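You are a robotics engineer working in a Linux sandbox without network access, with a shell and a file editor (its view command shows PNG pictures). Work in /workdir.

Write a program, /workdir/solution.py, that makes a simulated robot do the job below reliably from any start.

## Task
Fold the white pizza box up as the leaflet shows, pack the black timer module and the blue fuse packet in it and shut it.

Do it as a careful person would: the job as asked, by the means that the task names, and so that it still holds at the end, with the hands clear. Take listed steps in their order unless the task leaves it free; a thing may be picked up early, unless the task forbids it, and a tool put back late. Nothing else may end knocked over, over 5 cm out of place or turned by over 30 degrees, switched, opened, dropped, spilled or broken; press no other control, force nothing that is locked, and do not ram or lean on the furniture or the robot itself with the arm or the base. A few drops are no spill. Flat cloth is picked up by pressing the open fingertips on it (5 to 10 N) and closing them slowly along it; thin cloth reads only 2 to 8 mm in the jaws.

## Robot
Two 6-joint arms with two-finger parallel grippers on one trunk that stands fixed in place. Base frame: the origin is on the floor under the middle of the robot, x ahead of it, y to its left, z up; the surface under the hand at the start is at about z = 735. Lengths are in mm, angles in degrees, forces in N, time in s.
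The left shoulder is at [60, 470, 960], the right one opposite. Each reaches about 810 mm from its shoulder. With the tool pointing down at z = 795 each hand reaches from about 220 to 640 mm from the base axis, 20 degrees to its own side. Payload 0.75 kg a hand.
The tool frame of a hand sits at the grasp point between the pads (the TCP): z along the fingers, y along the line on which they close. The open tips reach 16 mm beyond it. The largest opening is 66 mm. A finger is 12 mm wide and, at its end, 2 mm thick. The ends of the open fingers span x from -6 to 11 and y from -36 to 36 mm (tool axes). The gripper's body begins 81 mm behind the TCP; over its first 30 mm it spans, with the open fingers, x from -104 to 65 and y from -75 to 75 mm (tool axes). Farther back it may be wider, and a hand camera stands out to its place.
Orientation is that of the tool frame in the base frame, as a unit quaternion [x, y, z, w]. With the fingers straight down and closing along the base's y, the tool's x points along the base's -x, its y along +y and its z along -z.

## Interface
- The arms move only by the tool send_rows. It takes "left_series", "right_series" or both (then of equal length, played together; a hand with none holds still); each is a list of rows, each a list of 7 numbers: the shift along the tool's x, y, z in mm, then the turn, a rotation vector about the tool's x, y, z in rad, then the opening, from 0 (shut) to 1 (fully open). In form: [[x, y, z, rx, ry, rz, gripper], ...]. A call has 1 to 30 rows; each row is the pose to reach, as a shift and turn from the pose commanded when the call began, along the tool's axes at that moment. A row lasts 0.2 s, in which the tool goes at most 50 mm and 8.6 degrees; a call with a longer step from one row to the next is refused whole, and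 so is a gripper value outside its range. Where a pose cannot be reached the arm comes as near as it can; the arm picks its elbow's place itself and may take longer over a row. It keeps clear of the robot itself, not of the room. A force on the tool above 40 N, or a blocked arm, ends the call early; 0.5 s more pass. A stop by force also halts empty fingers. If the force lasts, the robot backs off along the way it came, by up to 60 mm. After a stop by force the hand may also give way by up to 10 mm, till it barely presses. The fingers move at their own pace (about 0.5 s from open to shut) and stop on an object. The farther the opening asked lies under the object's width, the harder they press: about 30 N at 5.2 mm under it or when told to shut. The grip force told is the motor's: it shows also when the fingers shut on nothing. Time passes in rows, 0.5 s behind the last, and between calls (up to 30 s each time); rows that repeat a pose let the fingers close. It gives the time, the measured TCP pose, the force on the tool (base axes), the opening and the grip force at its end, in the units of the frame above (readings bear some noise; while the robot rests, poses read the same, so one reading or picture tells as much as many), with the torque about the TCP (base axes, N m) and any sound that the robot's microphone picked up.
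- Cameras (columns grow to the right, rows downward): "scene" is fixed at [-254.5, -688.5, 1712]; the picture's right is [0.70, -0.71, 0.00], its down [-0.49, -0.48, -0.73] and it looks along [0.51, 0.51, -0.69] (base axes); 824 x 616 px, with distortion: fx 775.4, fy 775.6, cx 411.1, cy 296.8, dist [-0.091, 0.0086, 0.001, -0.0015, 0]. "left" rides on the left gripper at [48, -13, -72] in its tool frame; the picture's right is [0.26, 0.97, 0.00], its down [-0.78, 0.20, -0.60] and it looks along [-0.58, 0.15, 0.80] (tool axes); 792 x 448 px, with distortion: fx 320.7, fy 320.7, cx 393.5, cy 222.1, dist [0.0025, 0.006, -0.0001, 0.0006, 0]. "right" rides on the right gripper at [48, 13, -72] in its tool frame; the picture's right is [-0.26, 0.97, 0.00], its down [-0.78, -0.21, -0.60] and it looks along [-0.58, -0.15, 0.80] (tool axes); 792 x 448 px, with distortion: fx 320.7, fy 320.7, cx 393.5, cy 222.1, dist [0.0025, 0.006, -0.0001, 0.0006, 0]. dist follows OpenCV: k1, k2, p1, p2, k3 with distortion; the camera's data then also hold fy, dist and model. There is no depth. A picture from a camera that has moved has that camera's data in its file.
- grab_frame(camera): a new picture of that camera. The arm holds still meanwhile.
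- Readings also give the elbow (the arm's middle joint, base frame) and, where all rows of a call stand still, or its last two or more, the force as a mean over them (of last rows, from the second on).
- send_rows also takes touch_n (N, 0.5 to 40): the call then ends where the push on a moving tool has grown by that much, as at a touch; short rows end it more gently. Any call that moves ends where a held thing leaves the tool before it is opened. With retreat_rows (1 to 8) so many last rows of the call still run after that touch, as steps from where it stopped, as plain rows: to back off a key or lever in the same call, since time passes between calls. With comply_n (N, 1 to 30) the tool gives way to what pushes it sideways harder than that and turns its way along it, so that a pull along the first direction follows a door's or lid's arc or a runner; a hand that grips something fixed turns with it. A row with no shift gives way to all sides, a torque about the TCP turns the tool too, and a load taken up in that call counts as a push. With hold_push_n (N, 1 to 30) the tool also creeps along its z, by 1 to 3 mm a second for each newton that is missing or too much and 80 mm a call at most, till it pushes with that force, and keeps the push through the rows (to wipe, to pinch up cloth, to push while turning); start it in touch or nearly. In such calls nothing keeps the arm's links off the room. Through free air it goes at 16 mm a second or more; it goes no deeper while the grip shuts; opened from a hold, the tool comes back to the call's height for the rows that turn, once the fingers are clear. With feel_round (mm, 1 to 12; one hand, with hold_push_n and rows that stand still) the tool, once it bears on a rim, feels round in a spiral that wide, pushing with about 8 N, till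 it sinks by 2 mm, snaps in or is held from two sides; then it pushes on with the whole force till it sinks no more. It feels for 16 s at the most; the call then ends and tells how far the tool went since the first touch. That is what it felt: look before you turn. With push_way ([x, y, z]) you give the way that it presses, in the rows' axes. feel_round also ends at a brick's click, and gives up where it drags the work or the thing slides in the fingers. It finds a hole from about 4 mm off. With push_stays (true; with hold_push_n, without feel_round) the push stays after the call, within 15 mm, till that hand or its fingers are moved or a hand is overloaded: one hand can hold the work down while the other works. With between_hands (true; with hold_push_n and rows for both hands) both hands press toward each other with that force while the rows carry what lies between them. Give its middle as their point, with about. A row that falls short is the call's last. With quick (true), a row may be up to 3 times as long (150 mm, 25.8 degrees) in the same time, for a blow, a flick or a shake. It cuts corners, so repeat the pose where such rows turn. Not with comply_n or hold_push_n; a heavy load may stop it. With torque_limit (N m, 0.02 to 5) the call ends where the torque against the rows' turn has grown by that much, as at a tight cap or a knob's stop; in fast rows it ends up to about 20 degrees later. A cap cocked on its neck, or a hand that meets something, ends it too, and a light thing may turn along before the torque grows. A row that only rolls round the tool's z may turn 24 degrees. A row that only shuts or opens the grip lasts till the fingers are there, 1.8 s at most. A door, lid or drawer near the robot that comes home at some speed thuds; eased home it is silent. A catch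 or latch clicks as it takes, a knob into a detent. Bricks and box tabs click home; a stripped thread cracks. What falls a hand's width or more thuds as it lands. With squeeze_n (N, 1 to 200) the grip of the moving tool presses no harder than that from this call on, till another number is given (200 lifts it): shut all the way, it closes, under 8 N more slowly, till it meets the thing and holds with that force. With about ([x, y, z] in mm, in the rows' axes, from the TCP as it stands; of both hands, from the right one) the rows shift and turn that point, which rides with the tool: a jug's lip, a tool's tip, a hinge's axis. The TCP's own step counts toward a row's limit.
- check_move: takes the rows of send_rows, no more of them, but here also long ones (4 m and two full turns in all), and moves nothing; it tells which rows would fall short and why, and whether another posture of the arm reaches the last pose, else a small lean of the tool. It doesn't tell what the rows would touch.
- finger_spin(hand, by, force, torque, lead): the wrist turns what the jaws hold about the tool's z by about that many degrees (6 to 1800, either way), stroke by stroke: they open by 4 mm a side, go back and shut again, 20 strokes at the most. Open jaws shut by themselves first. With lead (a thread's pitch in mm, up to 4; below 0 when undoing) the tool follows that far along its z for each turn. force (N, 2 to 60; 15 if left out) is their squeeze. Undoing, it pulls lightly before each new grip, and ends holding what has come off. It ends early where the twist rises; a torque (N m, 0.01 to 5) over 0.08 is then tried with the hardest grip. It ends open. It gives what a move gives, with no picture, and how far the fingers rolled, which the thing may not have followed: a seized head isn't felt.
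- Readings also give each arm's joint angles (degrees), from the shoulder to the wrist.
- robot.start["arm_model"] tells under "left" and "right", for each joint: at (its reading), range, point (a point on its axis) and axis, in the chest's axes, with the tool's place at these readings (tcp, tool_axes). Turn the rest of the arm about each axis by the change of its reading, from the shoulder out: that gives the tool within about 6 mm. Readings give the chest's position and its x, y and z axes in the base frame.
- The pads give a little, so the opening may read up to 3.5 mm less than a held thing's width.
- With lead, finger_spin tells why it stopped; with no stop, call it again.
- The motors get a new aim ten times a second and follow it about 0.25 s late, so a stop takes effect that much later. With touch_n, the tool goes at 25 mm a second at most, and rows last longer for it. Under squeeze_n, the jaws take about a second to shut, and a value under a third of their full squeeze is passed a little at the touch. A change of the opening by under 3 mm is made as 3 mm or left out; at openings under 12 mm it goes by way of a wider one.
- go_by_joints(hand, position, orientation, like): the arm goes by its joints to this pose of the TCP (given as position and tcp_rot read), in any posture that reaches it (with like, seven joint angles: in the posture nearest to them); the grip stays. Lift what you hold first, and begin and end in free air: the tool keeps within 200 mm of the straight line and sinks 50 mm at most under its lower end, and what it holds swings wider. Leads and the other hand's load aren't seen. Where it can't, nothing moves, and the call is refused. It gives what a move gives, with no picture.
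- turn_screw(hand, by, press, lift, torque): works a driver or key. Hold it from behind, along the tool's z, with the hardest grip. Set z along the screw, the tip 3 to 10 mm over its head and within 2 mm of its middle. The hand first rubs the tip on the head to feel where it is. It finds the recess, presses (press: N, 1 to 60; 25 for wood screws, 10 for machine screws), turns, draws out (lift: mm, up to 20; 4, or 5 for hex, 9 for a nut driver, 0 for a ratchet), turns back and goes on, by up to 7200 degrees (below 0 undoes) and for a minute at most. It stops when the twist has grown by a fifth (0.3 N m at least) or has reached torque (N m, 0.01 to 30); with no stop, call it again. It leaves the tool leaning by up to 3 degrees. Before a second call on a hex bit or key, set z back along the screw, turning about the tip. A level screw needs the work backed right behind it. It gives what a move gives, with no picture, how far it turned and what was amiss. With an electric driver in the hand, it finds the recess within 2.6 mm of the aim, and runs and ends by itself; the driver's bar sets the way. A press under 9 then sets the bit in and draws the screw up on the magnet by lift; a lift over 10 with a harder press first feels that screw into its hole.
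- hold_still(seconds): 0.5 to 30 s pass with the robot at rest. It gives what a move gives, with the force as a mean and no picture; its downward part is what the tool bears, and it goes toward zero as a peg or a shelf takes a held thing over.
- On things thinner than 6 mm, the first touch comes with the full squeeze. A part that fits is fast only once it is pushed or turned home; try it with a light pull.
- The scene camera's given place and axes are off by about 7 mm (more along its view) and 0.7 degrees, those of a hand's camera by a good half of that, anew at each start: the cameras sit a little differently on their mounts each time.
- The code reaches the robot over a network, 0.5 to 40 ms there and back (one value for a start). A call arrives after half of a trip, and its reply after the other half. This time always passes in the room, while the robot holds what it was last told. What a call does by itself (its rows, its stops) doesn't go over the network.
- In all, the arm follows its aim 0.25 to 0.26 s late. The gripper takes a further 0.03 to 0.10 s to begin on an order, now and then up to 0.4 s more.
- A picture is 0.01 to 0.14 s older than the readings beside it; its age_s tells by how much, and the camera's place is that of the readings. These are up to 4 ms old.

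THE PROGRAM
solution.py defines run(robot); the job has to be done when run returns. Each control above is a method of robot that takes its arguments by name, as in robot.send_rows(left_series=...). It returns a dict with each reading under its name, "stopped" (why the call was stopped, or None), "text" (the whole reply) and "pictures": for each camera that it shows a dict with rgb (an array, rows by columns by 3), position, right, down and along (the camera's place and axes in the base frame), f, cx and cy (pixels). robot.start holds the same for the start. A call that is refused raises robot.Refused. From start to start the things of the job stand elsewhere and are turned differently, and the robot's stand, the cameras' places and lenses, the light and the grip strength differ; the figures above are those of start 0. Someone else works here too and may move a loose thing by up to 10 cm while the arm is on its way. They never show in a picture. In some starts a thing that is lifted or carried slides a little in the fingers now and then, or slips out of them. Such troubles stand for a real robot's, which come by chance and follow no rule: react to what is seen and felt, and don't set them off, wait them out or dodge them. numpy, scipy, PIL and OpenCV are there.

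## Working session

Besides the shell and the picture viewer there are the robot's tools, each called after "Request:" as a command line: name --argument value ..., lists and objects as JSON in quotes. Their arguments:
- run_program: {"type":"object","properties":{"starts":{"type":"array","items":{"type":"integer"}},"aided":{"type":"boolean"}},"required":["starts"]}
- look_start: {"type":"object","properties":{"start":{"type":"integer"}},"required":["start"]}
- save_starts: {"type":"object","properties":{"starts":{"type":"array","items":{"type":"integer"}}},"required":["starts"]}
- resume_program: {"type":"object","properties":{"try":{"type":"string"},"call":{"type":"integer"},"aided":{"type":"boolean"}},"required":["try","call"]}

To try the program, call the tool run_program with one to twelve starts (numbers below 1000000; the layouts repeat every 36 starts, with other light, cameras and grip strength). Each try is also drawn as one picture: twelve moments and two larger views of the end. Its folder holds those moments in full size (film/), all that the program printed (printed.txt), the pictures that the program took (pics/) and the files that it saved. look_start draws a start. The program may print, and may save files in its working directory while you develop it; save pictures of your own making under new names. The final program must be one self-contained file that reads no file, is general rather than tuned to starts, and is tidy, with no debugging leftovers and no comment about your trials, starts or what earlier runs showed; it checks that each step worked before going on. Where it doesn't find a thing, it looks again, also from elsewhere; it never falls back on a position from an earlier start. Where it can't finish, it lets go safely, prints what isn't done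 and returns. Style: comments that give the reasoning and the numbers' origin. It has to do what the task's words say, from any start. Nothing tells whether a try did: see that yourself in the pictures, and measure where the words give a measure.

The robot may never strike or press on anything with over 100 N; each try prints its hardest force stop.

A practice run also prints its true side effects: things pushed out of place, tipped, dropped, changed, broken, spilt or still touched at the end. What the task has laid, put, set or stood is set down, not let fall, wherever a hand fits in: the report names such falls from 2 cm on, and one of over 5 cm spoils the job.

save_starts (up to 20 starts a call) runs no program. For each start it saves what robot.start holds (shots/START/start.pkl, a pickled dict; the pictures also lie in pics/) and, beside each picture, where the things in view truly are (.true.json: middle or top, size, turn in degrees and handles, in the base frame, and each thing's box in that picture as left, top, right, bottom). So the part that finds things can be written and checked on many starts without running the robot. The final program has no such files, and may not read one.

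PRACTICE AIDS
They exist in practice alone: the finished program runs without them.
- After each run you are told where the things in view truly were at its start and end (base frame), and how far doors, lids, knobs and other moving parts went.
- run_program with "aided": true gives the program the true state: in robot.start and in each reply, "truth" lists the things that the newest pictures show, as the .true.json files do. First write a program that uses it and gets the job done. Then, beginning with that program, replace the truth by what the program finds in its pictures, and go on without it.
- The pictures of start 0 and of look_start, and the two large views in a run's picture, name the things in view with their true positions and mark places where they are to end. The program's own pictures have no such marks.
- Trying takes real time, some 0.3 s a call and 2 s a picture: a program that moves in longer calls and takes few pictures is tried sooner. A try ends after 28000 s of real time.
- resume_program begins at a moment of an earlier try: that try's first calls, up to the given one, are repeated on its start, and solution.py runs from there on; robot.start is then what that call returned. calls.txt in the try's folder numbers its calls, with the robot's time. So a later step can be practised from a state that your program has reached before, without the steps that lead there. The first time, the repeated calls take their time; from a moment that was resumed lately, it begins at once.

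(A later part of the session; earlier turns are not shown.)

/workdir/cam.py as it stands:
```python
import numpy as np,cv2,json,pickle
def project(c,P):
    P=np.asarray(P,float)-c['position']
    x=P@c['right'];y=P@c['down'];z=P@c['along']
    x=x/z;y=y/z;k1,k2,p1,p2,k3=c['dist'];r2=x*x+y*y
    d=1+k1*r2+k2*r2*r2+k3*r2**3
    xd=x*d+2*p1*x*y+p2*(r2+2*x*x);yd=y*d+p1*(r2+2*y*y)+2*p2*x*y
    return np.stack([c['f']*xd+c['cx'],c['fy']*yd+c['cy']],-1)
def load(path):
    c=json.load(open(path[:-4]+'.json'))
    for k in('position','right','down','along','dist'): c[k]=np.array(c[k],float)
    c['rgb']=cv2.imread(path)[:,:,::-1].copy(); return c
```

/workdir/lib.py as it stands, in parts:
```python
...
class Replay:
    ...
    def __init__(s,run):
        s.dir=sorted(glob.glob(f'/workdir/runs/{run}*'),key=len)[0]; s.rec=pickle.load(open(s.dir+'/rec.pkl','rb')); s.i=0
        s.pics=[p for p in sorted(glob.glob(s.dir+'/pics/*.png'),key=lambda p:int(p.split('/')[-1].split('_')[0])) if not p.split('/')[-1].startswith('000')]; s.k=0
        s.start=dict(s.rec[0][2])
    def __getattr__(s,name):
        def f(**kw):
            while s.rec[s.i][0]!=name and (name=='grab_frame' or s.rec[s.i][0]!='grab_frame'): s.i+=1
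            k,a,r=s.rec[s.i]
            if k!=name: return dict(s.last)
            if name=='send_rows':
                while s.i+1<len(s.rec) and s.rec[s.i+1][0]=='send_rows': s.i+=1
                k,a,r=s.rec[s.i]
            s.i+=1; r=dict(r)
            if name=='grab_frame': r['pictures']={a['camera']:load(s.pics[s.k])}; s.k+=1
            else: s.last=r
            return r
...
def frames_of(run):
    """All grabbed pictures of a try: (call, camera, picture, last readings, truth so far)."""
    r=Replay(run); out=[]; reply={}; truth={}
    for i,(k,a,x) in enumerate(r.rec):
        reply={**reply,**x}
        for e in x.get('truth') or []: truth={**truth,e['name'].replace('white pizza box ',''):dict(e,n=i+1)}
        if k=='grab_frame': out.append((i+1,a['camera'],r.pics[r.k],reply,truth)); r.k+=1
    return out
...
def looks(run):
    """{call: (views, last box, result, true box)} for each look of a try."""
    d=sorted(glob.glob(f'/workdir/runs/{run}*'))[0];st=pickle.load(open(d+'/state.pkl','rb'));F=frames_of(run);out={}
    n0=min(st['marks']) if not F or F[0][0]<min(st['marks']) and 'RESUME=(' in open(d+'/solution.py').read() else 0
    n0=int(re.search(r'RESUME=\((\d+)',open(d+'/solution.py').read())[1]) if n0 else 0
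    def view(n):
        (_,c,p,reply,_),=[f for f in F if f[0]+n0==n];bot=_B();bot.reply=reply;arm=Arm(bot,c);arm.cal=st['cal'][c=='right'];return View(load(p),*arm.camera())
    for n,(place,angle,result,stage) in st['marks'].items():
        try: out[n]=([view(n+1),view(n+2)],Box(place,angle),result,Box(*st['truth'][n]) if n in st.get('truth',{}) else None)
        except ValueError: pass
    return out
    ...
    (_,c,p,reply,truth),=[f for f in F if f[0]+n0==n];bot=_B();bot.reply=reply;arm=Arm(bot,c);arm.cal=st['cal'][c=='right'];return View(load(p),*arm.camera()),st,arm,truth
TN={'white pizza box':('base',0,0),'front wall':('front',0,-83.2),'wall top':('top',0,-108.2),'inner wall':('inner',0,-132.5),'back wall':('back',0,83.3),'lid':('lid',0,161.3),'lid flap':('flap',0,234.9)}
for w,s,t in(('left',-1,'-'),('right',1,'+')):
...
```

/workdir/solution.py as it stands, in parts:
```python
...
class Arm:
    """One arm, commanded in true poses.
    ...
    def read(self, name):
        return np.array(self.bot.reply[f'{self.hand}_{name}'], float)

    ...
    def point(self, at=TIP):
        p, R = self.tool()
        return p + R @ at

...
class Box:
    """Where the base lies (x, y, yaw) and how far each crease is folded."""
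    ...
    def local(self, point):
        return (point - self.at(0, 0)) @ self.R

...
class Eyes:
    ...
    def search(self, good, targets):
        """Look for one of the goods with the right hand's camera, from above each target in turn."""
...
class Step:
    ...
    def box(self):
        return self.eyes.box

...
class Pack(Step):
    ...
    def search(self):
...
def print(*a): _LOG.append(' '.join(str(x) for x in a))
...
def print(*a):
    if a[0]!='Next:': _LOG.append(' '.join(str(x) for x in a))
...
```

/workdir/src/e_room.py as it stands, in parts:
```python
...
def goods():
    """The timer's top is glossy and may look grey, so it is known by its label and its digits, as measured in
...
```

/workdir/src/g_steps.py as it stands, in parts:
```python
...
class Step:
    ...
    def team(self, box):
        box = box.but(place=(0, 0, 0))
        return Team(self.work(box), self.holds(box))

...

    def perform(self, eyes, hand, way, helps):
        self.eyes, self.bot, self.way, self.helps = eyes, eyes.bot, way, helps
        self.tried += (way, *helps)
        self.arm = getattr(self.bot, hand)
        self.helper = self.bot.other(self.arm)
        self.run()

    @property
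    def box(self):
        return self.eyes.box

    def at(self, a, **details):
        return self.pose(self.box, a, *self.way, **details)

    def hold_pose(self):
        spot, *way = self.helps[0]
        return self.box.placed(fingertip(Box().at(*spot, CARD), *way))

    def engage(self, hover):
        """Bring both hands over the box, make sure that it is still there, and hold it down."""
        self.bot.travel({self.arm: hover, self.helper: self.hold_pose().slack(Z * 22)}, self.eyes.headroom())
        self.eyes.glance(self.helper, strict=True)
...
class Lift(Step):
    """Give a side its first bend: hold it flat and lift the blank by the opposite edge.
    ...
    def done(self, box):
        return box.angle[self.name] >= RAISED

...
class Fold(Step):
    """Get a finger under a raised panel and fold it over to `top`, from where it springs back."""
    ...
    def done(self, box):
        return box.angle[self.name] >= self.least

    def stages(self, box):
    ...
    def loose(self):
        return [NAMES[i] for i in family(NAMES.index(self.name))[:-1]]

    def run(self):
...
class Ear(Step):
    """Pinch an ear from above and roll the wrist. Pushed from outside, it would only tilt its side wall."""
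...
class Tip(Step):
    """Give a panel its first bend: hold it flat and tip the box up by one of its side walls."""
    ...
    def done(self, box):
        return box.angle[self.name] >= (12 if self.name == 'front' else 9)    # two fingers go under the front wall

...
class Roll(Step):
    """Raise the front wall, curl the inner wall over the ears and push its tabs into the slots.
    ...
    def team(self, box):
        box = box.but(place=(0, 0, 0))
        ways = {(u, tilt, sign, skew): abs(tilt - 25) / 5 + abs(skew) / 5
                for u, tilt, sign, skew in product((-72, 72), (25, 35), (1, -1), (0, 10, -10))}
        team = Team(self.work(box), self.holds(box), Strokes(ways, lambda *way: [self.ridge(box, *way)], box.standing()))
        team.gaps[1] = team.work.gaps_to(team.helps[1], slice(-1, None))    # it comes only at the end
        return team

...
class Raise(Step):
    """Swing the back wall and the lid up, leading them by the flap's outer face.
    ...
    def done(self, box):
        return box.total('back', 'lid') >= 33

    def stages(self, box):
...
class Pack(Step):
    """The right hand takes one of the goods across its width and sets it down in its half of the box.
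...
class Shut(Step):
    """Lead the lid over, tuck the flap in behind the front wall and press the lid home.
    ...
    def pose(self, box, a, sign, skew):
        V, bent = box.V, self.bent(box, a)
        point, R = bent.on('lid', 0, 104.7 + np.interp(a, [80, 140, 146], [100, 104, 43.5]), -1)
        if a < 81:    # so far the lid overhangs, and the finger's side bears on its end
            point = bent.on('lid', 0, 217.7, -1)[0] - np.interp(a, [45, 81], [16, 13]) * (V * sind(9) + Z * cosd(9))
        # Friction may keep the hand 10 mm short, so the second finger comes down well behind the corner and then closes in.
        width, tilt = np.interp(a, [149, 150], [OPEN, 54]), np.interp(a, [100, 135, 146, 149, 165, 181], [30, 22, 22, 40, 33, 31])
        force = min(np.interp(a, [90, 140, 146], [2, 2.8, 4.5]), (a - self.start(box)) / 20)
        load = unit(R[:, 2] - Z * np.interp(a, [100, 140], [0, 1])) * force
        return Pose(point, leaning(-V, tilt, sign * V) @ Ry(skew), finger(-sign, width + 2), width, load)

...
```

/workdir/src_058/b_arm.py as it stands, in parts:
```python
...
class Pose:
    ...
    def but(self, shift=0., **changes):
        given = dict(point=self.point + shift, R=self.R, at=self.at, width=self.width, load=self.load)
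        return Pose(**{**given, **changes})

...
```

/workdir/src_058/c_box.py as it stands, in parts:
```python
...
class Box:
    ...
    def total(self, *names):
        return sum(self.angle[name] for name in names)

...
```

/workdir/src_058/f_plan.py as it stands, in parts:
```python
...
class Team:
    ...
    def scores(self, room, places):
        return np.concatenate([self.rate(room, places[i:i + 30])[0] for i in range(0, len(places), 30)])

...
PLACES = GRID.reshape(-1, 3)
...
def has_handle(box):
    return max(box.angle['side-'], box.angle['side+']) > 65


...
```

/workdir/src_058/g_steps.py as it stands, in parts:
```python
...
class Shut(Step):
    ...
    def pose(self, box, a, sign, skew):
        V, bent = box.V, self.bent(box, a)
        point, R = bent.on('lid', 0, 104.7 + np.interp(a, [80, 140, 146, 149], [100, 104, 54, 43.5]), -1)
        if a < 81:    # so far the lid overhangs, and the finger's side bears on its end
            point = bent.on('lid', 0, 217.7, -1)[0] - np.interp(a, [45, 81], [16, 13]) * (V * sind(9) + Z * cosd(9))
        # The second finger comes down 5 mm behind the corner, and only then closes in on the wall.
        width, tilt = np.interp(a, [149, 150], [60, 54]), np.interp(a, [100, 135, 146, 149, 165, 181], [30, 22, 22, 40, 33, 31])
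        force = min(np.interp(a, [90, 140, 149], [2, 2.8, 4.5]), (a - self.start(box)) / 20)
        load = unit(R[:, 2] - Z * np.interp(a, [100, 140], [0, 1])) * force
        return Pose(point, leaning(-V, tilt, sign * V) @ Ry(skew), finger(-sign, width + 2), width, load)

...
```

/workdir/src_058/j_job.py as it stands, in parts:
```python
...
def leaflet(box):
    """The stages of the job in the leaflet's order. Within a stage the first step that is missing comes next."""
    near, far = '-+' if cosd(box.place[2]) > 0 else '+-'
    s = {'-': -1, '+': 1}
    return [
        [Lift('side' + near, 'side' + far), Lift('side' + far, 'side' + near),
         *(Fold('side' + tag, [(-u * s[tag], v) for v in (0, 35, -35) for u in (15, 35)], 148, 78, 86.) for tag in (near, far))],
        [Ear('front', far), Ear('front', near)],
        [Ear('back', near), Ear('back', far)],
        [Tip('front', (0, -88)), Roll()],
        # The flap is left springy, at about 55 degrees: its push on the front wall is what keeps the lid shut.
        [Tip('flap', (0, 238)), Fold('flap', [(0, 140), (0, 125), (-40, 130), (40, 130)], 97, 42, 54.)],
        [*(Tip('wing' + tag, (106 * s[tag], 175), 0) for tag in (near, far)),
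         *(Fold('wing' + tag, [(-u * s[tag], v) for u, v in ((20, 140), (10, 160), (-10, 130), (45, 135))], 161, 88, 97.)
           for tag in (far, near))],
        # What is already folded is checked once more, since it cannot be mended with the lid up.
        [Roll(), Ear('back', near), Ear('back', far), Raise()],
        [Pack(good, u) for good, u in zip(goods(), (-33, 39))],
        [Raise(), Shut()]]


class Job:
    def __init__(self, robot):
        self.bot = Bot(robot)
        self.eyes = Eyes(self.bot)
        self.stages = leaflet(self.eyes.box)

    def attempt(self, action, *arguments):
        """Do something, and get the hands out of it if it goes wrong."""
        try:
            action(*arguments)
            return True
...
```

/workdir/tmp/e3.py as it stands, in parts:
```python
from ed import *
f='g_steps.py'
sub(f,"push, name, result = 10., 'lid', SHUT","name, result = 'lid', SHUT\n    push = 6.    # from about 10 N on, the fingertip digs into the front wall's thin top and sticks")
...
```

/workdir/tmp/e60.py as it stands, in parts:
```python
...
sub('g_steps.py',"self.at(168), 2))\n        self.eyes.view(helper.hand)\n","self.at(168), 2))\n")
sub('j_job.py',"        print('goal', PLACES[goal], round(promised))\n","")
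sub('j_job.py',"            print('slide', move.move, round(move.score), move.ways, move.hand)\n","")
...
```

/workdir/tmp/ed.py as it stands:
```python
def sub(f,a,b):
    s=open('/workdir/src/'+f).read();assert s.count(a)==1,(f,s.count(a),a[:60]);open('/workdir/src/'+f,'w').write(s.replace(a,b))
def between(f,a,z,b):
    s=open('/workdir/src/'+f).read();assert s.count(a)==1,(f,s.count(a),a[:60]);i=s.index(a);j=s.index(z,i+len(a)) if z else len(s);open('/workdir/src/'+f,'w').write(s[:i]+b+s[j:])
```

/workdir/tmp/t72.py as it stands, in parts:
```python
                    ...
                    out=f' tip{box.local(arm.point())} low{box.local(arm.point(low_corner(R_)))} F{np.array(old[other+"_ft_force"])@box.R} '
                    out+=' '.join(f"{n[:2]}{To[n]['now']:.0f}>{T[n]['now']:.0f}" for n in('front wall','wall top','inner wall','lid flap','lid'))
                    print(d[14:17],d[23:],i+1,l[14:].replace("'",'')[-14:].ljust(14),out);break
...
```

```bash
cd /workdir; cat > tmp/t90.py <<'E'
from lib import *
import sys
run,a,b=sys.argv[1],int(sys.argv[2]),int(sys.argv[3])
d=glob.glob(f'/workdir/runs/{run}*')[0];rec=pickle.load(open(d+'/rec.pkl','rb'));st=pickle.load(open(d+'/state.pkl','rb'))
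n0=int(re.search(r'RESUME=\((\d+)',open(d+'/solution.py').read())[1]) if 'RESUME=(' in open(d+'/solution.py').read() else 0
reply={};T={}
m=max(k for k in st['marks'] if k<=a);box=Box(*st['truth'][m]);w0=None
for i,(k,kw,r) in enumerate(rec):
    reply={**reply,**r};n=i+1+n0
    for e in r.get('truth') or []: T[e['name'].replace('white pizza box ','')]=e
    if a<=n<=b and k!='grab_frame':
        bot=type('B',(),{})();bot.reply=reply;s=f'{n} {len(kw.get("left_series",[]))}/{len(kw.get("right_series",[]))}'
        for h in('left','right'):
            arm=Arm(bot,h);arm.cal=st['cal'][h=='right'];s+=f' |{box.local(arm.point())[1:]} w{arm.width:.0f} F{(np.array(reply[h+"_ft_force"])@box.R)[1:]}'
        w=box.local(np.array(T['wall top']['centre']))[1:];c=box.local(np.array(T['white pizza box']['centre']))[1:]
        print(s,'top',w,'base',c,' '.join(f"{T[n]['now']:.0f}" for n in('back wall','lid','lid flap','wall top')))
E
cat runs/068_start152/log.txt; ./py tmp/t90.py 068_start152 557 590
```

```text
  look 554 fr=89 to=90 in=89 ba=44 fl=53 si-=90 be-=89 wi-=101 si+=90 be+=87 wi+=98 |[398.9 -58.2 -19.3] off [-1.4 -1.  -0.2] to-7 in+7 be--3 223/342 12.9s 
STEP shut lid 9 ['left', (1, -15), [(1, 15)]]
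    glance 558 right 16/24 [ 0.1  1.  -0.2] off [-1.3  0.  -0.4] to-7 in+7 be+-3
    glance 560 left 0/2 [0. 0. 0.] off [-1.3 -0.1 -0.4] to-7 in+7 be+-3
    steer 2.0 [1.9 2.4] [-1.3  0.4]
    steer 2.4 [1.1 2.3] [-1.2  0.1]
    steer 1.0 [0.9 2.6] [-0.9  0.2]
    steer 3.2 [2.8 2.1] [-0.7  0.6]
    steer 0.9 [2.8 1.8] [-0.6  0.6]
    steer 3.5 [2.5 4.3] [-0.6  0.4]
    steer 2.1 [1.5 5. ] [-0.5 -0.7]
    steer 1.5 [1.5 4.5] [-0.3 -1. ]
    steer 2.4 [1.8 3.7] [-0.4 -1.4]
    steer 1.2 [2.1 2.5] [-0.9 -1.2]
557 28/28 |[221.7  95.9] w66 F[0.  1.3] |[-58.8  67.8] w0 F[1.  0.7] top [-59.  45.] base [-0.8  1. ] 44 0 53 90
559 0/6 |[222.3  96.1] w66 F[-0.5  0.9] |[-58.1  46.6] w0 F[-0.4 11. ] top [-59.  45.] base [-0.8  1. ] 44 0 53 90
561 3/0 |[205.4  85.3] w66 F[0.8 0.8] |[-58.5  46.3] w0 F[-0.4 11.2] top [-59.  45.] base [-0.8  1. ] 44 0 53 90
562 1/0 |[202.4  80.4] w66 F[1.9 1.5] |[-58.5  46.3] w0 F[-2.1 11.4] top [-59.  45.] base [-0.8  1. ] 44 0 53 90
563 3/0 |[174.2 102.6] w66 F[ 1.  -1.1] |[-58.5  46.3] w0 F[ 0.1 12.2] top [-59.  45.] base [-0.8  1. ] 57 1 53 90
564 3/0 |[144.  118.6] w66 F[ 0.5 -2.4] |[-58.5  46.3] w0 F[-1.  11.9] top [-59.  45.] base [-0.8  2. ] 68 3 53 90
565 3/0 |[110.8 127.1] w66 F[1.9 0.9] |[-58.5  46.3] w0 F[-0.1 12.6] top [-59.  45.] base [-0.8  1. ] 80 5 53 90
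566 3/0 |[ 82.4 128.9] w66 F[ 3.1 -0.3] |[-58.5  46.3] w0 F[-0. 12.] top [-59.  45.] base [-0.8  2. ] 90 6 53 90
567 3/0 |[ 65.3 127.5] w66 F[4. 1.] |[-58.5  46.3] w0 F[-1.1 12. ] top [-59.  45.] base [-0.8  2. ] 91 15 53 90
568 3/0 |[ 46.4 120.3] w66 F[3.8 0.9] |[-58.5  46.3] w0 F[-1.4 11.9] top [-59.  45.] base [-0.8  2. ] 91 27 53 90
569 3/0 |[ 30.9 110.2] w66 F[3.4 1.7] |[-58.5  46.3] w0 F[-1.8 11.6] top [-59.  45.] base [-0.8  2. ] 91 38 53 90
570 3/0 |[15.7 96.3] w66 F[3.6 2.2] |[-58.5  46.3] w0 F[-1.3 11.5] top [-59.  45.] base [-0.8  2. ] 91 51 53 90
571 3/0 |[25.5 76.7] w66 F[-2.4  1. ] |[-58.3  46.5] w0 F[-1.2 12.1] top [-59.  45.] base [-0.8  1. ] 91 57 53 90
572 3/0 |[37.8 68. ] w66 F[-3.   3.8] |[-58.3  46.5] w0 F[-1.2 10.7] top [-59.  45.] base [-0.8  1. ] 88 62 43 90
573 3/0 |[49.7 59. ] w66 F[-2.7  4.9] |[-58.3  46.5] w0 F[-2.4 11.9] top [-59.  45.] base [-0.8  1. ] 83 69 35 90
574 3/0 |[48.3 50.8] w66 F[2.7 9.7] |[-58.3  46.5] w0 F[-2.6 10.7] top [-59.  45.] base [-0.8  1. ] 83 69 36 90
575 3/0 |[44.4 51.1] w59 F[2.5 4.3] |[-58.3  46.5] w0 F[-1.4 11.4] top [-59.  45.] base [-0.8  1. ] 84 67 38 90
576 1/0 |[44.9 52.1] w54 F[3.3 2.7] |[-58.6  46.7] w0 F[-0.7 12. ] top [-59.  45.] base [-0.8  1. ] 87 63 44 90
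577 0/3 |[43.9 53.2] w54 F[3.8 2.7] |[-59.   48.4] w0 F[-1.8 -4.6] top [-59.  45.] base [-0.5  1. ] 88 60 45 90
578 0/3 |[42.9 53.8] w54 F[2.1 0.2] |[-67.7  66.5] w0 F[ 2.2 -1.5] top [-59.6  45. ] base [-0.5  2. ] 90 58 42 90
579 0/3 |[43.1 53.8] w54 F[1.1 1.1] |[-87.3 101.9] w0 F[-0.7 -2.4] top [-59.6  45. ] base [-1.4  1. ] 90 58 42 90
580 0/2 |[43.1 53.8] w54 F[0.5 0.4] |[-69.5 114.1] w0 F[-1.  -2.2] top [-59.6  45. ] base [-1.4  2. ] 90 58 42 90
581 2/2 |[42.8 54.3] w54 F[1.6 0.8] |[-59.7 108. ] w0 F[-3.  1.] top [-60.  45.] base [-1.4  1. ] 90 58 42 90
582 2/2 |[46.5 42. ] w54 F[-1.1  4. ] |[-59.  108.5] w0 F[-1.1 -0.2] top [-60.  45.] base [-1.4  1. ] 90 70 42 90
583 2/2 |[44.3 46.5] w54 F[ 0.6 -0.2] |[-58.4 108.7] w0 F[-1.7  0.1] top [-64.4  45. ] base [-5.8  1. ] 91 62 42 90
584 2/2 |[44.  50.2] w54 F[ 0.1 -0.2] |[-57.6 109.1] w0 F[ 0.9 -0.3] top [-67.2  45. ] base [-7.7  1. ] 90 57 42 90
585 2/2 |[48.1 50.3] w54 F[-0.7 -1.7] |[-61.1  99.3] w0 F[0.6 2.7] top [-66.9  45. ] base [-8.7  1. ] 89 60 51 90
586 2/2 |[46.3 49. ] w54 F[ 0.8 -0.9] |[-61.1  90.9] w0 F[0.3 3.9] top [-66.9  45. ] base [-8.7  1. ] 87 66 55 90
587 2/2 |[42.4 48.6] w54 F[ 0.1 -2.3] |[-58.8  83. ] w0 F[-3.9  2.7] top [-62.4  45. ] base [-4.2  1. ] 86 70 57 90
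588 2/2 |[43.3 51.8] w54 F[-0.7 -2.2] |[-58.3  83.5] w0 F[-1.8  0.9] top [-62.4  45. ] base [-3.3  1. ] 86 70 57 90
589 2/2 |[45.4 50.3] w54 F[2.2 1.4] |[-55.6  77.7] w0 F[-3.7  2.9] top [-60.5  45. ] base [-1.1  1. ] 84 74 61 90
590 2/2 |[45.8 45.5] w54 F[4.  2.4] |[-51.4  73.4] w0 F[-7.4  3.3] top [-58.3  45. ] base [-0.1  1. ] 84 74 77 90
```

```bash
cd /workdir; cat > tmp/e4.py <<'E'
from ed import *
f='g_steps.py'
sub(f,"np.interp(a, [90, 140, 146], [2, 2.8, 4.5])","np.interp(a, [90, 140, 149], [2, 2.8, 4.5])")
sub(f,"        return box.angle[self.name] >= self.least\n","        return box.angle[self.name] >= self.least or box.raised\n")
sub(f,"        return box.angle[self.name] >= (12 if self.name == 'front' else 9)    # two","        return box.angle[self.name] >= (12 if self.name == 'front' else 9) or box.raised    # two")
sub(f,"        return box.total('back', 'lid') >= 33\n","        return box.raised\n")
sub('c_box.py',"""    @property
    def shut(self):""","""    @property
    def raised(self):
        \"\"\"Swung upright and let go, the back wall springs back to about 45 degrees.\"\"\"
        return self.total('back', 'lid') >= 33

    @property
    def shut(self):""")
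between('j_job.py',"    return [\n","\n\nclass Job",'''    # The flap is left springy, at about 55 degrees: its push on the front wall is what keeps the lid shut.
    flap = [Tip('flap', (0, 238)), Fold('flap', [(0, 140), (0, 125), (-40, 130), (40, 130)], 97, 40, 54.)]
    wings = [*(Tip('wing' + tag, (106 * s[tag], 175), 0) for tag in (near, far)),
             *(Fold('wing' + tag, [(-u * s[tag], v) for u, v in ((20, 140), (10, 160), (-10, 130), (45, 135))], 161, 88, 97.)
               for tag in (far, near))]
    return [
        [Lift('side' + near, 'side' + far), Lift('side' + far, 'side' + near),
         *(Fold('side' + tag, [(-u * s[tag], v) for v in (0, 35, -35) for u in (15, 35)], 148, 78, 86.) for tag in (near, far))],
        [Ear('front', far), Ear('front', near)],
        [Ear('back', near), Ear('back', far)],
        [Tip('front', (0, -88)), Roll()],
        flap,
        wings,
        # What is already folded is checked once more, since it cannot be mended with the lid up.
        [Roll(), Ear('back', near), Ear('back', far), *flap, *wings, Raise()],
        [Pack(good, u) for good, u in zip(goods(), (-33, 39))],
        [Raise(), Shut()]]
''')
E
cd tmp; python3 e4.py; cd ..; sed -n 1,32p src/j_job.py; cat mk.sh; cat src/f_plan.py
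```

```text
# ---------------------------------------------------------------- the job
def leaflet(box):
    """The stages of the job in the leaflet's order. Within a stage the first step that is missing comes next."""
    near, far = '-+' if cosd(box.place[2]) > 0 else '+-'
    s = {'-': -1, '+': 1}
    # The flap is left springy, at about 55 degrees: its push on the front wall is what keeps the lid shut.
    flap = [Tip('flap', (0, 238)), Fold('flap', [(0, 140), (0, 125), (-40, 130), (40, 130)], 97, 40, 54.)]
    wings = [*(Tip('wing' + tag, (106 * s[tag], 175), 0) for tag in (near, far)),
             *(Fold('wing' + tag, [(-u * s[tag], v) for u, v in ((20, 140), (10, 160), (-10, 130), (45, 135))], 161, 88, 97.)
               for tag in (far, near))]
    return [
        [Lift('side' + near, 'side' + far), Lift('side' + far, 'side' + near),
         *(Fold('side' + tag, [(-u * s[tag], v) for v in (0, 35, -35) for u in (15, 35)], 148, 78, 86.) for tag in (near, far))],
        [Ear('front', far), Ear('front', near)],
        [Ear('back', near), Ear('back', far)],
        [Tip('front', (0, -88)), Roll()],
        flap,
        wings,
        # What is already folded is checked once more, since it cannot be mended with the lid up.
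        [Roll(), Ear('back', near), Ear('back', far), *flap, *wings, Raise()],
        [Pack(good, u) for good, u in zip(goods(), (-33, 39))],
        [Raise(), Shut()]]


class Job:
    def __init__(self, robot):
        self.bot = Bot(robot)
        self.eyes = Eyes(self.bot)
        self.stages = leaflet(self.eyes.box)

#!/bin/bash
cd /workdir; cat src/[a-y]_*.py src/z_debug.py ${1:-exp.py} > solution.py; python3 -m py_compile solution.py


# ---------------------------------------------------------------- choosing a way and a place
class Strokes:
    """The ways in which one hand could do its part: for each a cost and a few poses of the stroke.

    `card` are balls that the hand has to keep clear of. A hand that `presses` needs the table under
    its tip and keeps its fingers clear too.
    """

    def __init__(self, costs, stroke, card, presses=False):
        self.ways, self.cost, self.presses = list(costs), np.array(list(costs.values()), float), presses
        self.poses = [stroke(*way) for way in self.ways]
        self.p, self.R, self.point, self.balls = (
            np.array([[part(pose) for pose in poses] for poses in self.poses])
            for part in (lambda x: x.p, lambda x: x.R, lambda x: x.point, Pose.balls))
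        body = self.balls[:, :, :len(BODY)]
        near = (self.balls if presses else body).reshape(len(self.ways), -1, 4)
        # The balls are about 5 mm fuller than the hand and the card together.
        self.clear = 5 + np.minimum((body[..., 2] - body[..., 3]).min((1, 2)) - TABLE + 5, gaps(near, card[None])[:, 0])

    def gaps_to(self, other, stages=slice(None)):
        """Room between the two hands for each pair of ways. A hand with one pose stands still.
        Less than 8 mm is heavily marked down."""
        mine, last = self.balls.shape[1], other.balls.shape[1] - 1
        least = np.min([gaps(self.balls[:, k], other.balls[:, min(k, last)]) for k in range(mine)[stages]], 0)
        return np.minimum(least + 2, 5 * (least - 8))

    def rate(self, room, hand, places):
        """For each place of the box and each way: the room that it has, and how far its wrist keeps to its side."""
        turn, origin = Rz(places[:, 2]), places * [1, 1, 0]
        p, point = (origin[:, None, None] + np.einsum('nij,wkj->nwki', turn, x) for x in (self.p, self.point))
        R = turn[:, None, None] @ self.R
        score = np.minimum(joint_room(hand, p, R), self.clear)
        if self.presses:
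            score = np.minimum(score, room.on_table(point).min(-1) + 15)
        n, w = np.nonzero(score > -30)
        balls = self.balls.reshape(len(self.ways), -1, 4)[w]
        centres = origin[n, None] + balls[..., :3] @ turn[n].transpose(0, 2, 1)
        score[n, w] = np.minimum(score[n, w], room.hand_room(centres, balls[..., 3]) + 8)
        return score, ((p - HAND * R[..., 2])[..., 1] * -SIGN[hand]).min(-1)


class Team:
    """The strokes of the working hand, and those of the other hand for each thing that it has to do."""

    def __init__(self, work, *helps, hands=('left', 'right')):
        self.work, self.helps, self.hands = work, helps, hands
        self.gaps = [work.gaps_to(strokes) for strokes in helps]

    def rate(self, room, places):
        """For each place: the best score, and the hand, the way and the helping ways that give it."""
        rows, options = np.arange(len(places)), []
        for index, hand in enumerate(self.hands):
            (score, side), picks = self.work.rate(room, hand, places), []
            for strokes, gap in zip(self.helps, self.gaps):
                own, own_side = strokes.rate(room, 'left' if hand == 'right' else 'right', places)
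                # With the wrists 50 mm apart sideways the forearms cannot cross.
                pair = np.minimum(np.minimum(own[:, None], gap), side[..., None] + own_side[:, None] - 50) - strokes.cost
                picks.append(pair.argmax(2))
                score = np.minimum(score, pair.max(2))
            score = score - self.work.cost
            way = score.argmax(1)
            options.append(np.column_stack([score[rows, way], 0 * rows + index, way, *(pick[rows, way] for pick in picks)]))
        best = np.array(options)[np.array(options)[..., 0].argmax(0), rows]
        return best[:, 0], best[:, 1:].astype(int)

    def scores(self, room, places):
        return np.concatenate([self.rate(room, places[i:i + 30])[0] for i in range(0, len(places), 30)])

    def choose(self, room, place):
        """Score, working hand, its way and the helping ways at one place."""
        (score,), ((hand, way, *picks),) = self.rate(room, np.array([place], float))
        return score, self.hands[hand], self.work.ways[way], [s.ways[i] for s, i in zip(self.helps, picks)]


def fingertip(point, direction, tilt, roll):
    """The shut fingers on a point, leaning toward a compass direction."""
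    way = Rz(direction) @ X
    R = leaning(way, tilt, np.cross(Z, way)) @ Rz(roll)
    return Pose(point, R, low_corner(R))


def fingertip_ways(spots, directions=range(0, 360, 30), tilts=(15, 27, 40), rolls=(0, 90, -90)):
    """A lean of 27 degrees presses best; the first spots are the better ones."""
    return {(spot, direction, tilt, roll): i / 2 + abs(tilt - 27) / 8 for i, spot in enumerate(spots)
            for direction, tilt, roll in product(directions, tilts, rolls)}


GRID = np.stack(np.meshgrid(np.arange(300, 581, 20.), np.arange(-160, 201, 20.), np.arange(-180, 180, 10.), indexing='ij'), -1)
PLACES = GRID.reshape(-1, 3)
SLIDE_MM = np.array([1, 1, 2.5])    # how far the ends of the box go per mm and per degree


def difference(a, b):
    return np.concatenate([(a - b)[..., :2], wrap(a - b)[..., 2:]], -1)


def lying_room(room, box, places):
    """How well the box would lie at these places: clear of other things and well on the table."""
    here = box.but(place=(0, 0, 0))
    points, scores = np.vstack([here.at(0, 0), here.at(0, 110), here.rim()]), []
    for some in np.array_split(places, len(places) // 500 + 1):
        placed = (some * [1, 1, 0])[:, None] + points @ Rz(some[:, 2]).transpose(0, 2, 1)
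        scores += [*np.minimum(room.card_room(placed), (room.on_table(placed[:, :2]) - [45, 0]).min(-1))]
    return np.array(scores)


def routes(room, box):
    """Length of the shortest slide from where the box lies to each place of the grid, and each one's forerunner."""
    tight = np.maximum(18 - lying_room(room, box, PLACES), 0)
    index, edges = np.arange(len(PLACES)).reshape(GRID.shape[:3]), []
    for step in product((-1, 0, 1), repeat=3):
        a, b = index.ravel(), np.roll(index, step, (0, 1, 2)).ravel()
        length = norm(difference(PLACES[a], PLACES[b]) * SLIDE_MM, axis=1)
        # Tight places are not ruled out but dear, since the box may start in one.
        edges.append(np.column_stack([a, b, length * (1 + (tight[a] + tight[b]) ** 2 / 100)])[(0 < length) & (length < 40)])
    a, b, cost = np.vstack(edges).T
    start = norm(difference(PLACES, box.place) * SLIDE_MM, axis=1).argmin()
    length, before = dijkstra(coo_matrix((cost, (a.astype(int), b.astype(int)))), indices=start, return_predecessors=True)
    return np.where(tight > 0, np.inf, length), before


def has_handle(box):
    return max(box.angle['side-'], box.angle['side+']) > 65


def best_place(room, box, coming):
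    """The place of the grid that serves the longest run of the coming steps and is not far to slide to,
    and its score for the first of them. A score of 0 will do; 8 allows for a slide that ends a little off.

    Without a wall to take it by the blank slips under the fingers, so then a slide costs three times as much.
    """
    length = routes(room, box)[0]
    alive = np.flatnonzero(length < max(600, length.min() + 300))
    first = np.full(len(PLACES), -np.inf)
    first[alive] = coming[0].team(box).scores(room, PLACES[alive])
    goals = alive = np.flatnonzero(first >= min(8 if has_handle(box) else 5, first.max() - 3))
    worth = 10 * first - length * (1 if has_handle(box) else 3)
    for done, step in zip(coming, coming[1:]):
        box = box.but(done.result)
        if len(alive) and not step.done(box):
            score = step.team(box).scores(room, PLACES[alive])
            alive, score = alive[score > 3], score[score > 3]
            worth[alive] += 4 * score + (70 if has_handle(box) else 200)    # for a slide saved
    goal = goals[worth[goals].argmax()]
    return goal, first[goal]
```

```bash
cd /workdir; cat > tmp/e5.py <<'E'
from ed import *
between('f_plan.py',"    for done, step in zip(coming","    goal = goals[",'''    box = box.but(coming[0].result)
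    for step in coming[1:]:
        if len(alive) and not step.done(box):
            score, box = step.team(box).scores(room, PLACES[alive]), box.but(step.result)
            alive, score = alive[score > 3], score[score > 3]
            worth[alive] += 4 * score + (70 if has_handle(box) else 200)    # for a slide saved
''')
E
cd tmp; python3 e5.py; cd ..; tail -14 src/f_plan.py; cat exp.py; cat sum.py
```

```text
    length = routes(room, box)[0]
    alive = np.flatnonzero(length < max(600, length.min() + 300))
    first = np.full(len(PLACES), -np.inf)
    first[alive] = coming[0].team(box).scores(room, PLACES[alive])
    goals = alive = np.flatnonzero(first >= min(8 if has_handle(box) else 5, first.max() - 3))
    worth = 10 * first - length * (1 if has_handle(box) else 3)
    box = box.but(coming[0].result)
    for step in coming[1:]:
        if len(alive) and not step.done(box):
            score, box = step.team(box).scores(room, PLACES[alive]), box.but(step.result)
            alive, score = alive[score > 3], score[score > 3]
            worth[alive] += 4 * score + (70 if has_handle(box) else 200)    # for a slide saved
    goal = goals[worth[goals].argmax()]
    return goal, first[goal]
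#!/usr/bin/env python3
"""sum.py RUN [starts]: one paragraph per try."""
import sys,glob,re
SH={'side':'si','front ear':'fe','back ear':'be','wing':'wi','flap':'fl','front':'fr','back':'ba','lid':'li'}
for d in sorted(glob.glob(f'/workdir/runs/{sys.argv[1]}_*')):
    if sys.argv[2:] and d.split('start')[-1] not in sys.argv[2:]: continue
    out=[];cur=None;last=None
    try: L=open(d+'/log.txt').read().split('\n')
    except OSError: print(d,'no log');continue
    for l in L:
        if m:=re.match(r"STEP (\w+) (.*?) (-?\d+) \['(.)",l): cur=('step',m[1],m[2],m[3],m[4])
        elif m:=re.match(r'slide \[(.*?)\] (-?\d+) (.*)',l): cur=('move',[float(x) for x in m[1].split()],m[2],'S' if m[3].count('(')>3 else 'D')
        elif l.startswith('Trying'): out.append('!!'+re.sub(r'\(the readings.*|stopped in |the force on the tool passed its limit at |; the commanded.*','',l[14:])[:75]+'!!')
        elif 'heard' in l: out.append('<'+l.split('heard')[1].strip()+'>')
        elif l.startswith('    find') and ' False ' in l: out.append('nofind')
        elif l.startswith('  look') and '|' in l:
            A=dict(re.findall(r'(\S+)=(-?\d+)',l));p=[float(x) for x in l.split('|[')[1].split(']')[0].split()];n=l.split()[1]
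            d3=[p[0]-last[0],p[1]-last[1],(p[2]-last[2]+180)%360-180] if last else [0,0,0];P='%.0f,%.0f,%.0f'%tuple(p)
            if cur is None: out.append(f'@{P}')
            elif cur[0]=='move':
                e=[a-b for a,b in zip(d3,cur[1])];err=(e[0]**2+e[1]**2+(2.5*e[2])**2)**.5
                out.append(f'{cur[3]}>{P}'+(f'(miss {err:.0f}/{(cur[1][0]**2+cur[1][1]**2+(2.5*cur[1][2])**2)**.5:.0f})' if err>9 else ''))
            else:
                k=SH.get(cur[2].rstrip('+-'),'')+(cur[2][-1] if cur[2][-1] in '+-' else '');v=A.get(k,'0') if k else ''
                if cur[1]=='roll': v='/'.join(A.get(x,'0') for x in('fr','to','in'))
                if cur[1] in('raise','shut'): v='/'.join(A.get(x,'0') for x in('ba','li','fl','wi-','wi+'))
                if cur[1]=='tip' and k=='fr' or cur[1]=='fold' and k=='si+': v+='(s%s,%s)'%(A.get('si-',0),A.get('si+',0))
                mv=(d3[0]**2+d3[1]**2+(2.5*d3[2])**2)**.5
                out.append(f"{cur[1][:4] if cur[1]!='ear' else ''}{k}[{cur[3]}{cur[4]}]={v}"+(f'(moved {mv:.0f})' if mv>12 else '')+(f'#{n}' if cur[1] in('roll','raise','pack','shut') else ''))
            if 'BAD' in l or 'LOST' in l: out.append(f'{{#{n} '+re.sub(r' +',' ',l.split(' off ')[-1] if ' off ' in l else 'LOST')+'}')
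            cur=None;last=p
        elif re.match(r'\S*(Trouble|Error|Enough)',l): out.append('END '+l[:100])
        elif l.startswith('-- stage'): T=l[3:]
    print('==',d.split('_')[-1],' '.join(out),'|',locals().get('T',''))
```

```bash
cd /workdir; ./mk.sh
```

```text
(no output)
```

Request:
run_program --starts '[174,177,180,183,186,189,192,195,198,201,204,207]' --aided true

```text
start 174: the program ran to its end; ended at 1439 s after 650 calls; force stops 0; side effects: none; picture: runs/069_start174/film.png
truly, at the start (base frame, mm): white pizza box middle [446.0, -4.0, 736.0], turned 38.0 degrees; black timer module middle [353.0, -299.0, 752.0], turned 153.0 degrees; white pizza box inside top [445.0, -2.0, 738.0], turned 38.0 degrees; blue fuse packet middle [390.0, -228.0, 752.0], turned 153.0 degrees; white pizza box back wall middle [396.0, 62.0, 736.0], turned to -0.0 degrees (shut 90.0, open 0.0); small goods board middle [374.0, -259.0, 739.0], turned 153.0 degrees; white pizza box left back ear middle [307.0, -7.0, 736.0], turned to 0.0 degrees (shut 90.0, open 0.0); white pizza box lid middle [348.0, 124.0, 736.0], turned to -0.0 degrees (shut 90.0, open 0.0); white pizza box left lid wing middle [265.0, 64.0, 736.0], turned to 0.0 degrees (shut 90.0, open 0.0); white pizza box left side middle [357.0, -73.0, 736.0], turned to 0.0 degrees (shut 90.0, open 0.0); white pizza box lid flap middle [303.0, 183.0, 736.0], turned to -0.0 degrees (shut 90.0, open 0.0); white pizza box right back ear middle [486.0, 131.0, 736.0], turned to 0.0 degrees (shut 90.0, open 0.0); white pizza box right lid wing middle [428.0, 189.0, 736.0], turned to 0.0 degrees (shut 90.0, open 0.0); white pizza box left front ear middle [409.0, -140.0, 736.0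], turned to -0.0 degrees (shut 90.0, open 0.0); white pizza box right side middle [536.0, 65.0, 736.0], turned to 0.0 degrees (shut 90.0, open 0.0); white pizza box front wall middle [497.0, -70.0, 736.0], turned to -0.0 degrees (shut 90.0, open 0.0)
truly, at the end (base frame, mm): white pizza box inside top [368.0, -35.0, 738.0], turned 0.0 degrees; white pizza box wall top middle [368.0, -96.0, 780.0], turned to 80.0 degrees (shut 90.0, open 0.0); white pizza box inner wall middle [368.0, -92.0, 760.0], turned to 98.9 degrees (shut 90.0, open 0.0); white pizza box lid middle [368.0, -30.0, 776.0], turned to 96.0 degrees (shut 90.0, open 0.0); white pizza box front wall middle [368.0, -99.0, 758.0], turned to 89.4 degrees (shut 90.0, open 0.0); white pizza box lid flap middle [368.0, -87.0, 756.0], turned to 83.5 degrees (shut 90.0, open 0.0); white pizza box back wall middle [368.0, 25.0, 758.0], turned to 87.3 degrees (shut 90.0, open 0.0); white pizza box left lid wing middle [283.0, -33.0, 760.0], turned to 97.2 degrees (shut 90.0, open 0.0); white pizza box left side middle [276.0, -38.0, 758.0], turned to 89.7 degrees (shut 90.0, open 0.0); white pizza box right lid wing middle [454.0, -31.0, 760.0], turned to 94.3 degrees (shut 90.0, open 0.0); white pizza box right side middle [460.0, -36.0, 758.0], turned to 89.7 degrees (shut 90.0, open 0.0); small goods board middle [374.0, -259.0, 739.0], turned 153.0 degrees; box leaflet middle [741.0, 128.0, 868.0], turned -77.0 degrees
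truly, parts that move: white pizza box back wall turns from 90 (shut) to 0 (open) degrees: -0 at the start, -1.1 to 90.6 on the way, 87.3 at the end; white pizza box left back ear turns from 90 (shut) to 0 (open) degrees: 0 at the start, -7.7 to 152.6 on the way, 89.5 at the end; white pizza box lid turns from 90 (shut) to 0 (open) degrees: -0 at the start, -0.1 to 96 on the way, 96 at the end; white pizza box left lid wing turns from 90 (shut) to 0 (open) degrees: 0 at the start, 0 to 164.5 on the way, 97.2 at the end; white pizza box left side turns from 90 (shut) to 0 (open) degrees: 0 at the start, -0.1 to 137.6 on the way, 89.7 at the end; white pizza box lid flap turns from 90 (shut) to 0 (open) degrees: -0 at the start, -0 to 102.4 on the way, 83.5 at the end; white pizza box right back ear turns from 90 (shut) to 0 (open) degrees: 0 at the start, -9 to 152.5 on the way, 89.4 at the end; white pizza box right lid wing turns from 90 (shut) to 0 (open) degrees: 0 at the start, 0 to 159 on the way, 94.3 at the end

start 177: the program ran to its end; ended at 1386 s after 618 calls; force stops 0; side effects: none; picture: runs/069_start177/film.png
truly, at the start (base frame, mm): white pizza box middle [401.0, 39.0, 736.0], turned -3.0 degrees; black timer module middle [427.0, -329.0, 752.0], turned -172.0 degrees; white pizza box inside top [401.0, 41.0, 738.0], turned -3.0 degrees; blue fuse packet middle [416.0, -250.0, 752.0], turned -172.0 degrees; small goods board middle [421.0, -284.0, 739.0], turned -172.0 degrees; white pizza box left side middle [288.0, 46.0, 736.0], turned to 0.0 degrees (shut 90.0, open 0.0); yellow towel middle [609.0, -437.0, 759.0], its own corners [[627.0, -353.0, 738.0], [683.0, -443.0, 740.0], [641.0, -587.0, 748.0],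 [632.0, -372.0, 775.0]], 24% lying open; white pizza box front wall middle [396.0, -44.0, 736.0], turned to -0.0 degrees (shut 90.0, open 0.0); white pizza box back wall middle [405.0, 122.0, 736.0], turned to -0.0 degrees (shut 90.0, open 0.0); white pizza box left front ear middle [283.0, -39.0, 736.0], turned to -0.0 degrees (shut 90.0, open 0.0); white pizza box left back ear middle [293.0, 128.0, 736.0], turned to 0.0 degrees (shut 90.0, open 0.0); white pizza box wall top middle [394.0, -69.0, 736.0], turned to -0.0 degrees (shut 90.0, open 0.0); white pizza box inner wall middle [393.0, -93.0, 736.0], turned to 0.0 degrees (shut 90.0, open 0.0); white pizza box right side middle [514.0, 32.0, 736.0], turned to 0.0 degrees (shut 90.0, open 0.0); white pizza box lid middle [410.0, 200.0, 736.0], turned to -0.0 degrees (shut 90.0, open 0.0); white pizza box left lid wing middle [308.0, 209.0, 736.0], turned to 0.0 degrees (shut 90.0, open 0.0)
truly, at the end (base frame, mm): white pizza box inside top [369.0, -32.0, 738.0], turned 1.0 degrees; white pizza box wall top middle [370.0, -92.0, 780.0], turned to 82.1 degrees (shut 90.0, open 0.0); white pizza box lid middle [368.0, -27.0, 777.0], turned to 95.4 degrees (shut 90.0, open 0.0); white pizza box inner wall middle [370.0, -88.0, 759.0], turned to 96.9 degrees (shut 90.0, open 0.0); white pizza box front wall middle [370.0, -96.0, 758.0], turned to 89.4 degrees (shut 90.0, open 0.0); white pizza box lid flap middle [370.0, -84.0, 757.0], turned to 84.1 degrees (shut 90.0, open 0.0); white pizza box left lid wing middle [282.0, -31.0, 761.0], turned to 91.9 degrees (shut 90.0, open 0.0); white pizza box left side middle [277.0, -36.0, 758.0], turned to 90.5 degrees (shut 90.0, open 0.0); white pizza box right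 lid wing middle [453.0, -27.0, 761.0], turned to 98.4 degrees (shut 90.0, open 0.0); white pizza box right side middle [460.0, -32.0, 758.0], turned to 89.8 degrees (shut 90.0, open 0.0); white pizza box back wall middle [367.0, 29.0, 758.0], turned to 87.3 degrees (shut 90.0, open 0.0); small goods board middle [421.0, -284.0, 739.0], turned -172.0 degrees
truly, parts that move: white pizza box left side turns from 90 (shut) to 0 (open) degrees: 0 at the start, 0 to 138.3 on the way, 90.5 at the end; white pizza box front wall turns from 90 (shut) to 0 (open) degrees: -0 at the start, -0.1 to 91.3 on the way, 89.4 at the end; white pizza box back wall turns from 90 (shut) to 0 (open) degrees: -0 at the start, -1.3 to 90.6 on the way, 87.3 at the end; white pizza box left front ear turns from 90 (shut) to 0 (open) degrees: -0 at the start, -9 to 146.2 on the way, 89.6 at the end; white pizza box left back ear turns from 90 (shut) to 0 (open) degrees: 0 at the start, -8.9 to 153.2 on the way, 89.4 at the end; white pizza box wall top turns from 90 (shut) to 0 (open) degrees: -0 at the start, -0 to 82.4 on the way, 82.1 at the end; white pizza box inner wall turns from 90 (shut) to 0 (open) degrees: 0 at the start, 0 to 121.2 on the way, 96.9 at the end; white pizza box right side turns from 90 (shut) to 0 (open) degrees: 0 at the start, 0 to 142.3 on the way, 89.8 at the end

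start 180: the program ran to its end; ended at 1451 s after 640 calls; force stops 0; side effects: none; picture: runs/069_start180/film.png
truly, at the start (base frame, mm): white pizza box middle [403.0, -40.0, 736.0], turned -6.0 degrees; black timer module middle [387.0, -299.0, 752.0], turned -108.0 degrees; white pizza box inside top [403.0, -38.0, 738.0], turned -6.0 degrees; blue fuse packet middle [311.0, -273.0, 752.0], turned -108.0 degrees; white pizza box left back ear middle [300.0, 55.0, 736.0], turned to 0.0 degrees (shut 90.0, open 0.0); white pizza box back wall middle [413.0, 43.0, 736.0], turned to -0.0 degrees (shut 90.0, open 0.0); white pizza box left side middle [291.0, -27.0, 736.0], turned to 0.0 degrees (shut 90.0, open 0.0); white pizza box left lid wing middle [320.0, 135.0, 736.0], turned to 0.0 degrees (shut 90.0, open 0.0); white pizza box lid middle [421.0, 121.0, 736.0], turned to -0.0 degrees (shut 90.0, open 0.0); small goods board middle [345.0, -284.0, 739.0], turned -108.0 degrees; white pizza box left front ear middle [281.0, -112.0, 736.0], turned to -0.0 degrees (shut 90.0, open 0.0); white pizza box front wall middle [394.0, -122.0, 736.0], turned to -0.0 degrees (shut 90.0, open 0.0); white pizza box right back ear middle [525.0, 30.0, 736.0], turned to 0.0 degrees (shut 90.0, open 0.0); white pizza box lid flap middle [430.0, 194.0, 736.0], turned to 0.0 degrees (shut 90.0, open 0.0); white pizza box wall top middle [391.0, -147.0, 736.0], turned to -0.0 degrees (shut 90.0, open 0.0); white pizza box right side middle [516.0, -52.0, 736.0], turned to 0.0 degrees (shut 90.0, open 0.0)
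truly, at the end (base frame, mm): white pizza box inside top [361.0, -36.0, 738.0], turned 0.0 degrees; white pizza box wall top middle [361.0, -96.0, 780.0], turned to 81.3 degrees (shut 90.0, open 0.0); white pizza box lid middle [361.0, -31.0, 776.0], turned to 95.8 degrees (shut 90.0, open 0.0); white pizza box inner wall middle [361.0, -92.0, 759.0], turned to 97.6 degrees (shut 90.0, open 0.0); white pizza box front wall middle [361.0, -99.0, 758.0], turned to 89.4 degrees (shut 90.0, open 0.0); white pizza box lid flap middle [361.0, -88.0, 756.0], turned to 83.7 degrees (shut 90.0, open 0.0); white pizza box left lid wing middle [275.0, -32.0, 760.0], turned to 92.0 degrees (shut 90.0, open 0.0); white pizza box left side middle [270.0, -37.0, 758.0], turned to 89.7 degrees (shut 90.0, open 0.0); white pizza box right lid wing middle [446.0, -32.0, 761.0], turned to 99.2 degrees (shut 90.0, open 0.0); white pizza box right side middle [453.0, -38.0, 758.0], turned to 89.8 degrees (shut 90.0, open 0.0); white pizza box back wall middle [361.0, 25.0, 758.0], turned to 87.4 degrees (shut 90.0, open 0.0); small goods board middle [345.0, -284.0, 739.0], turned -108.0 degrees; box leaflet middle [708.0, -21.0, 868.0], turned -94.0 degrees
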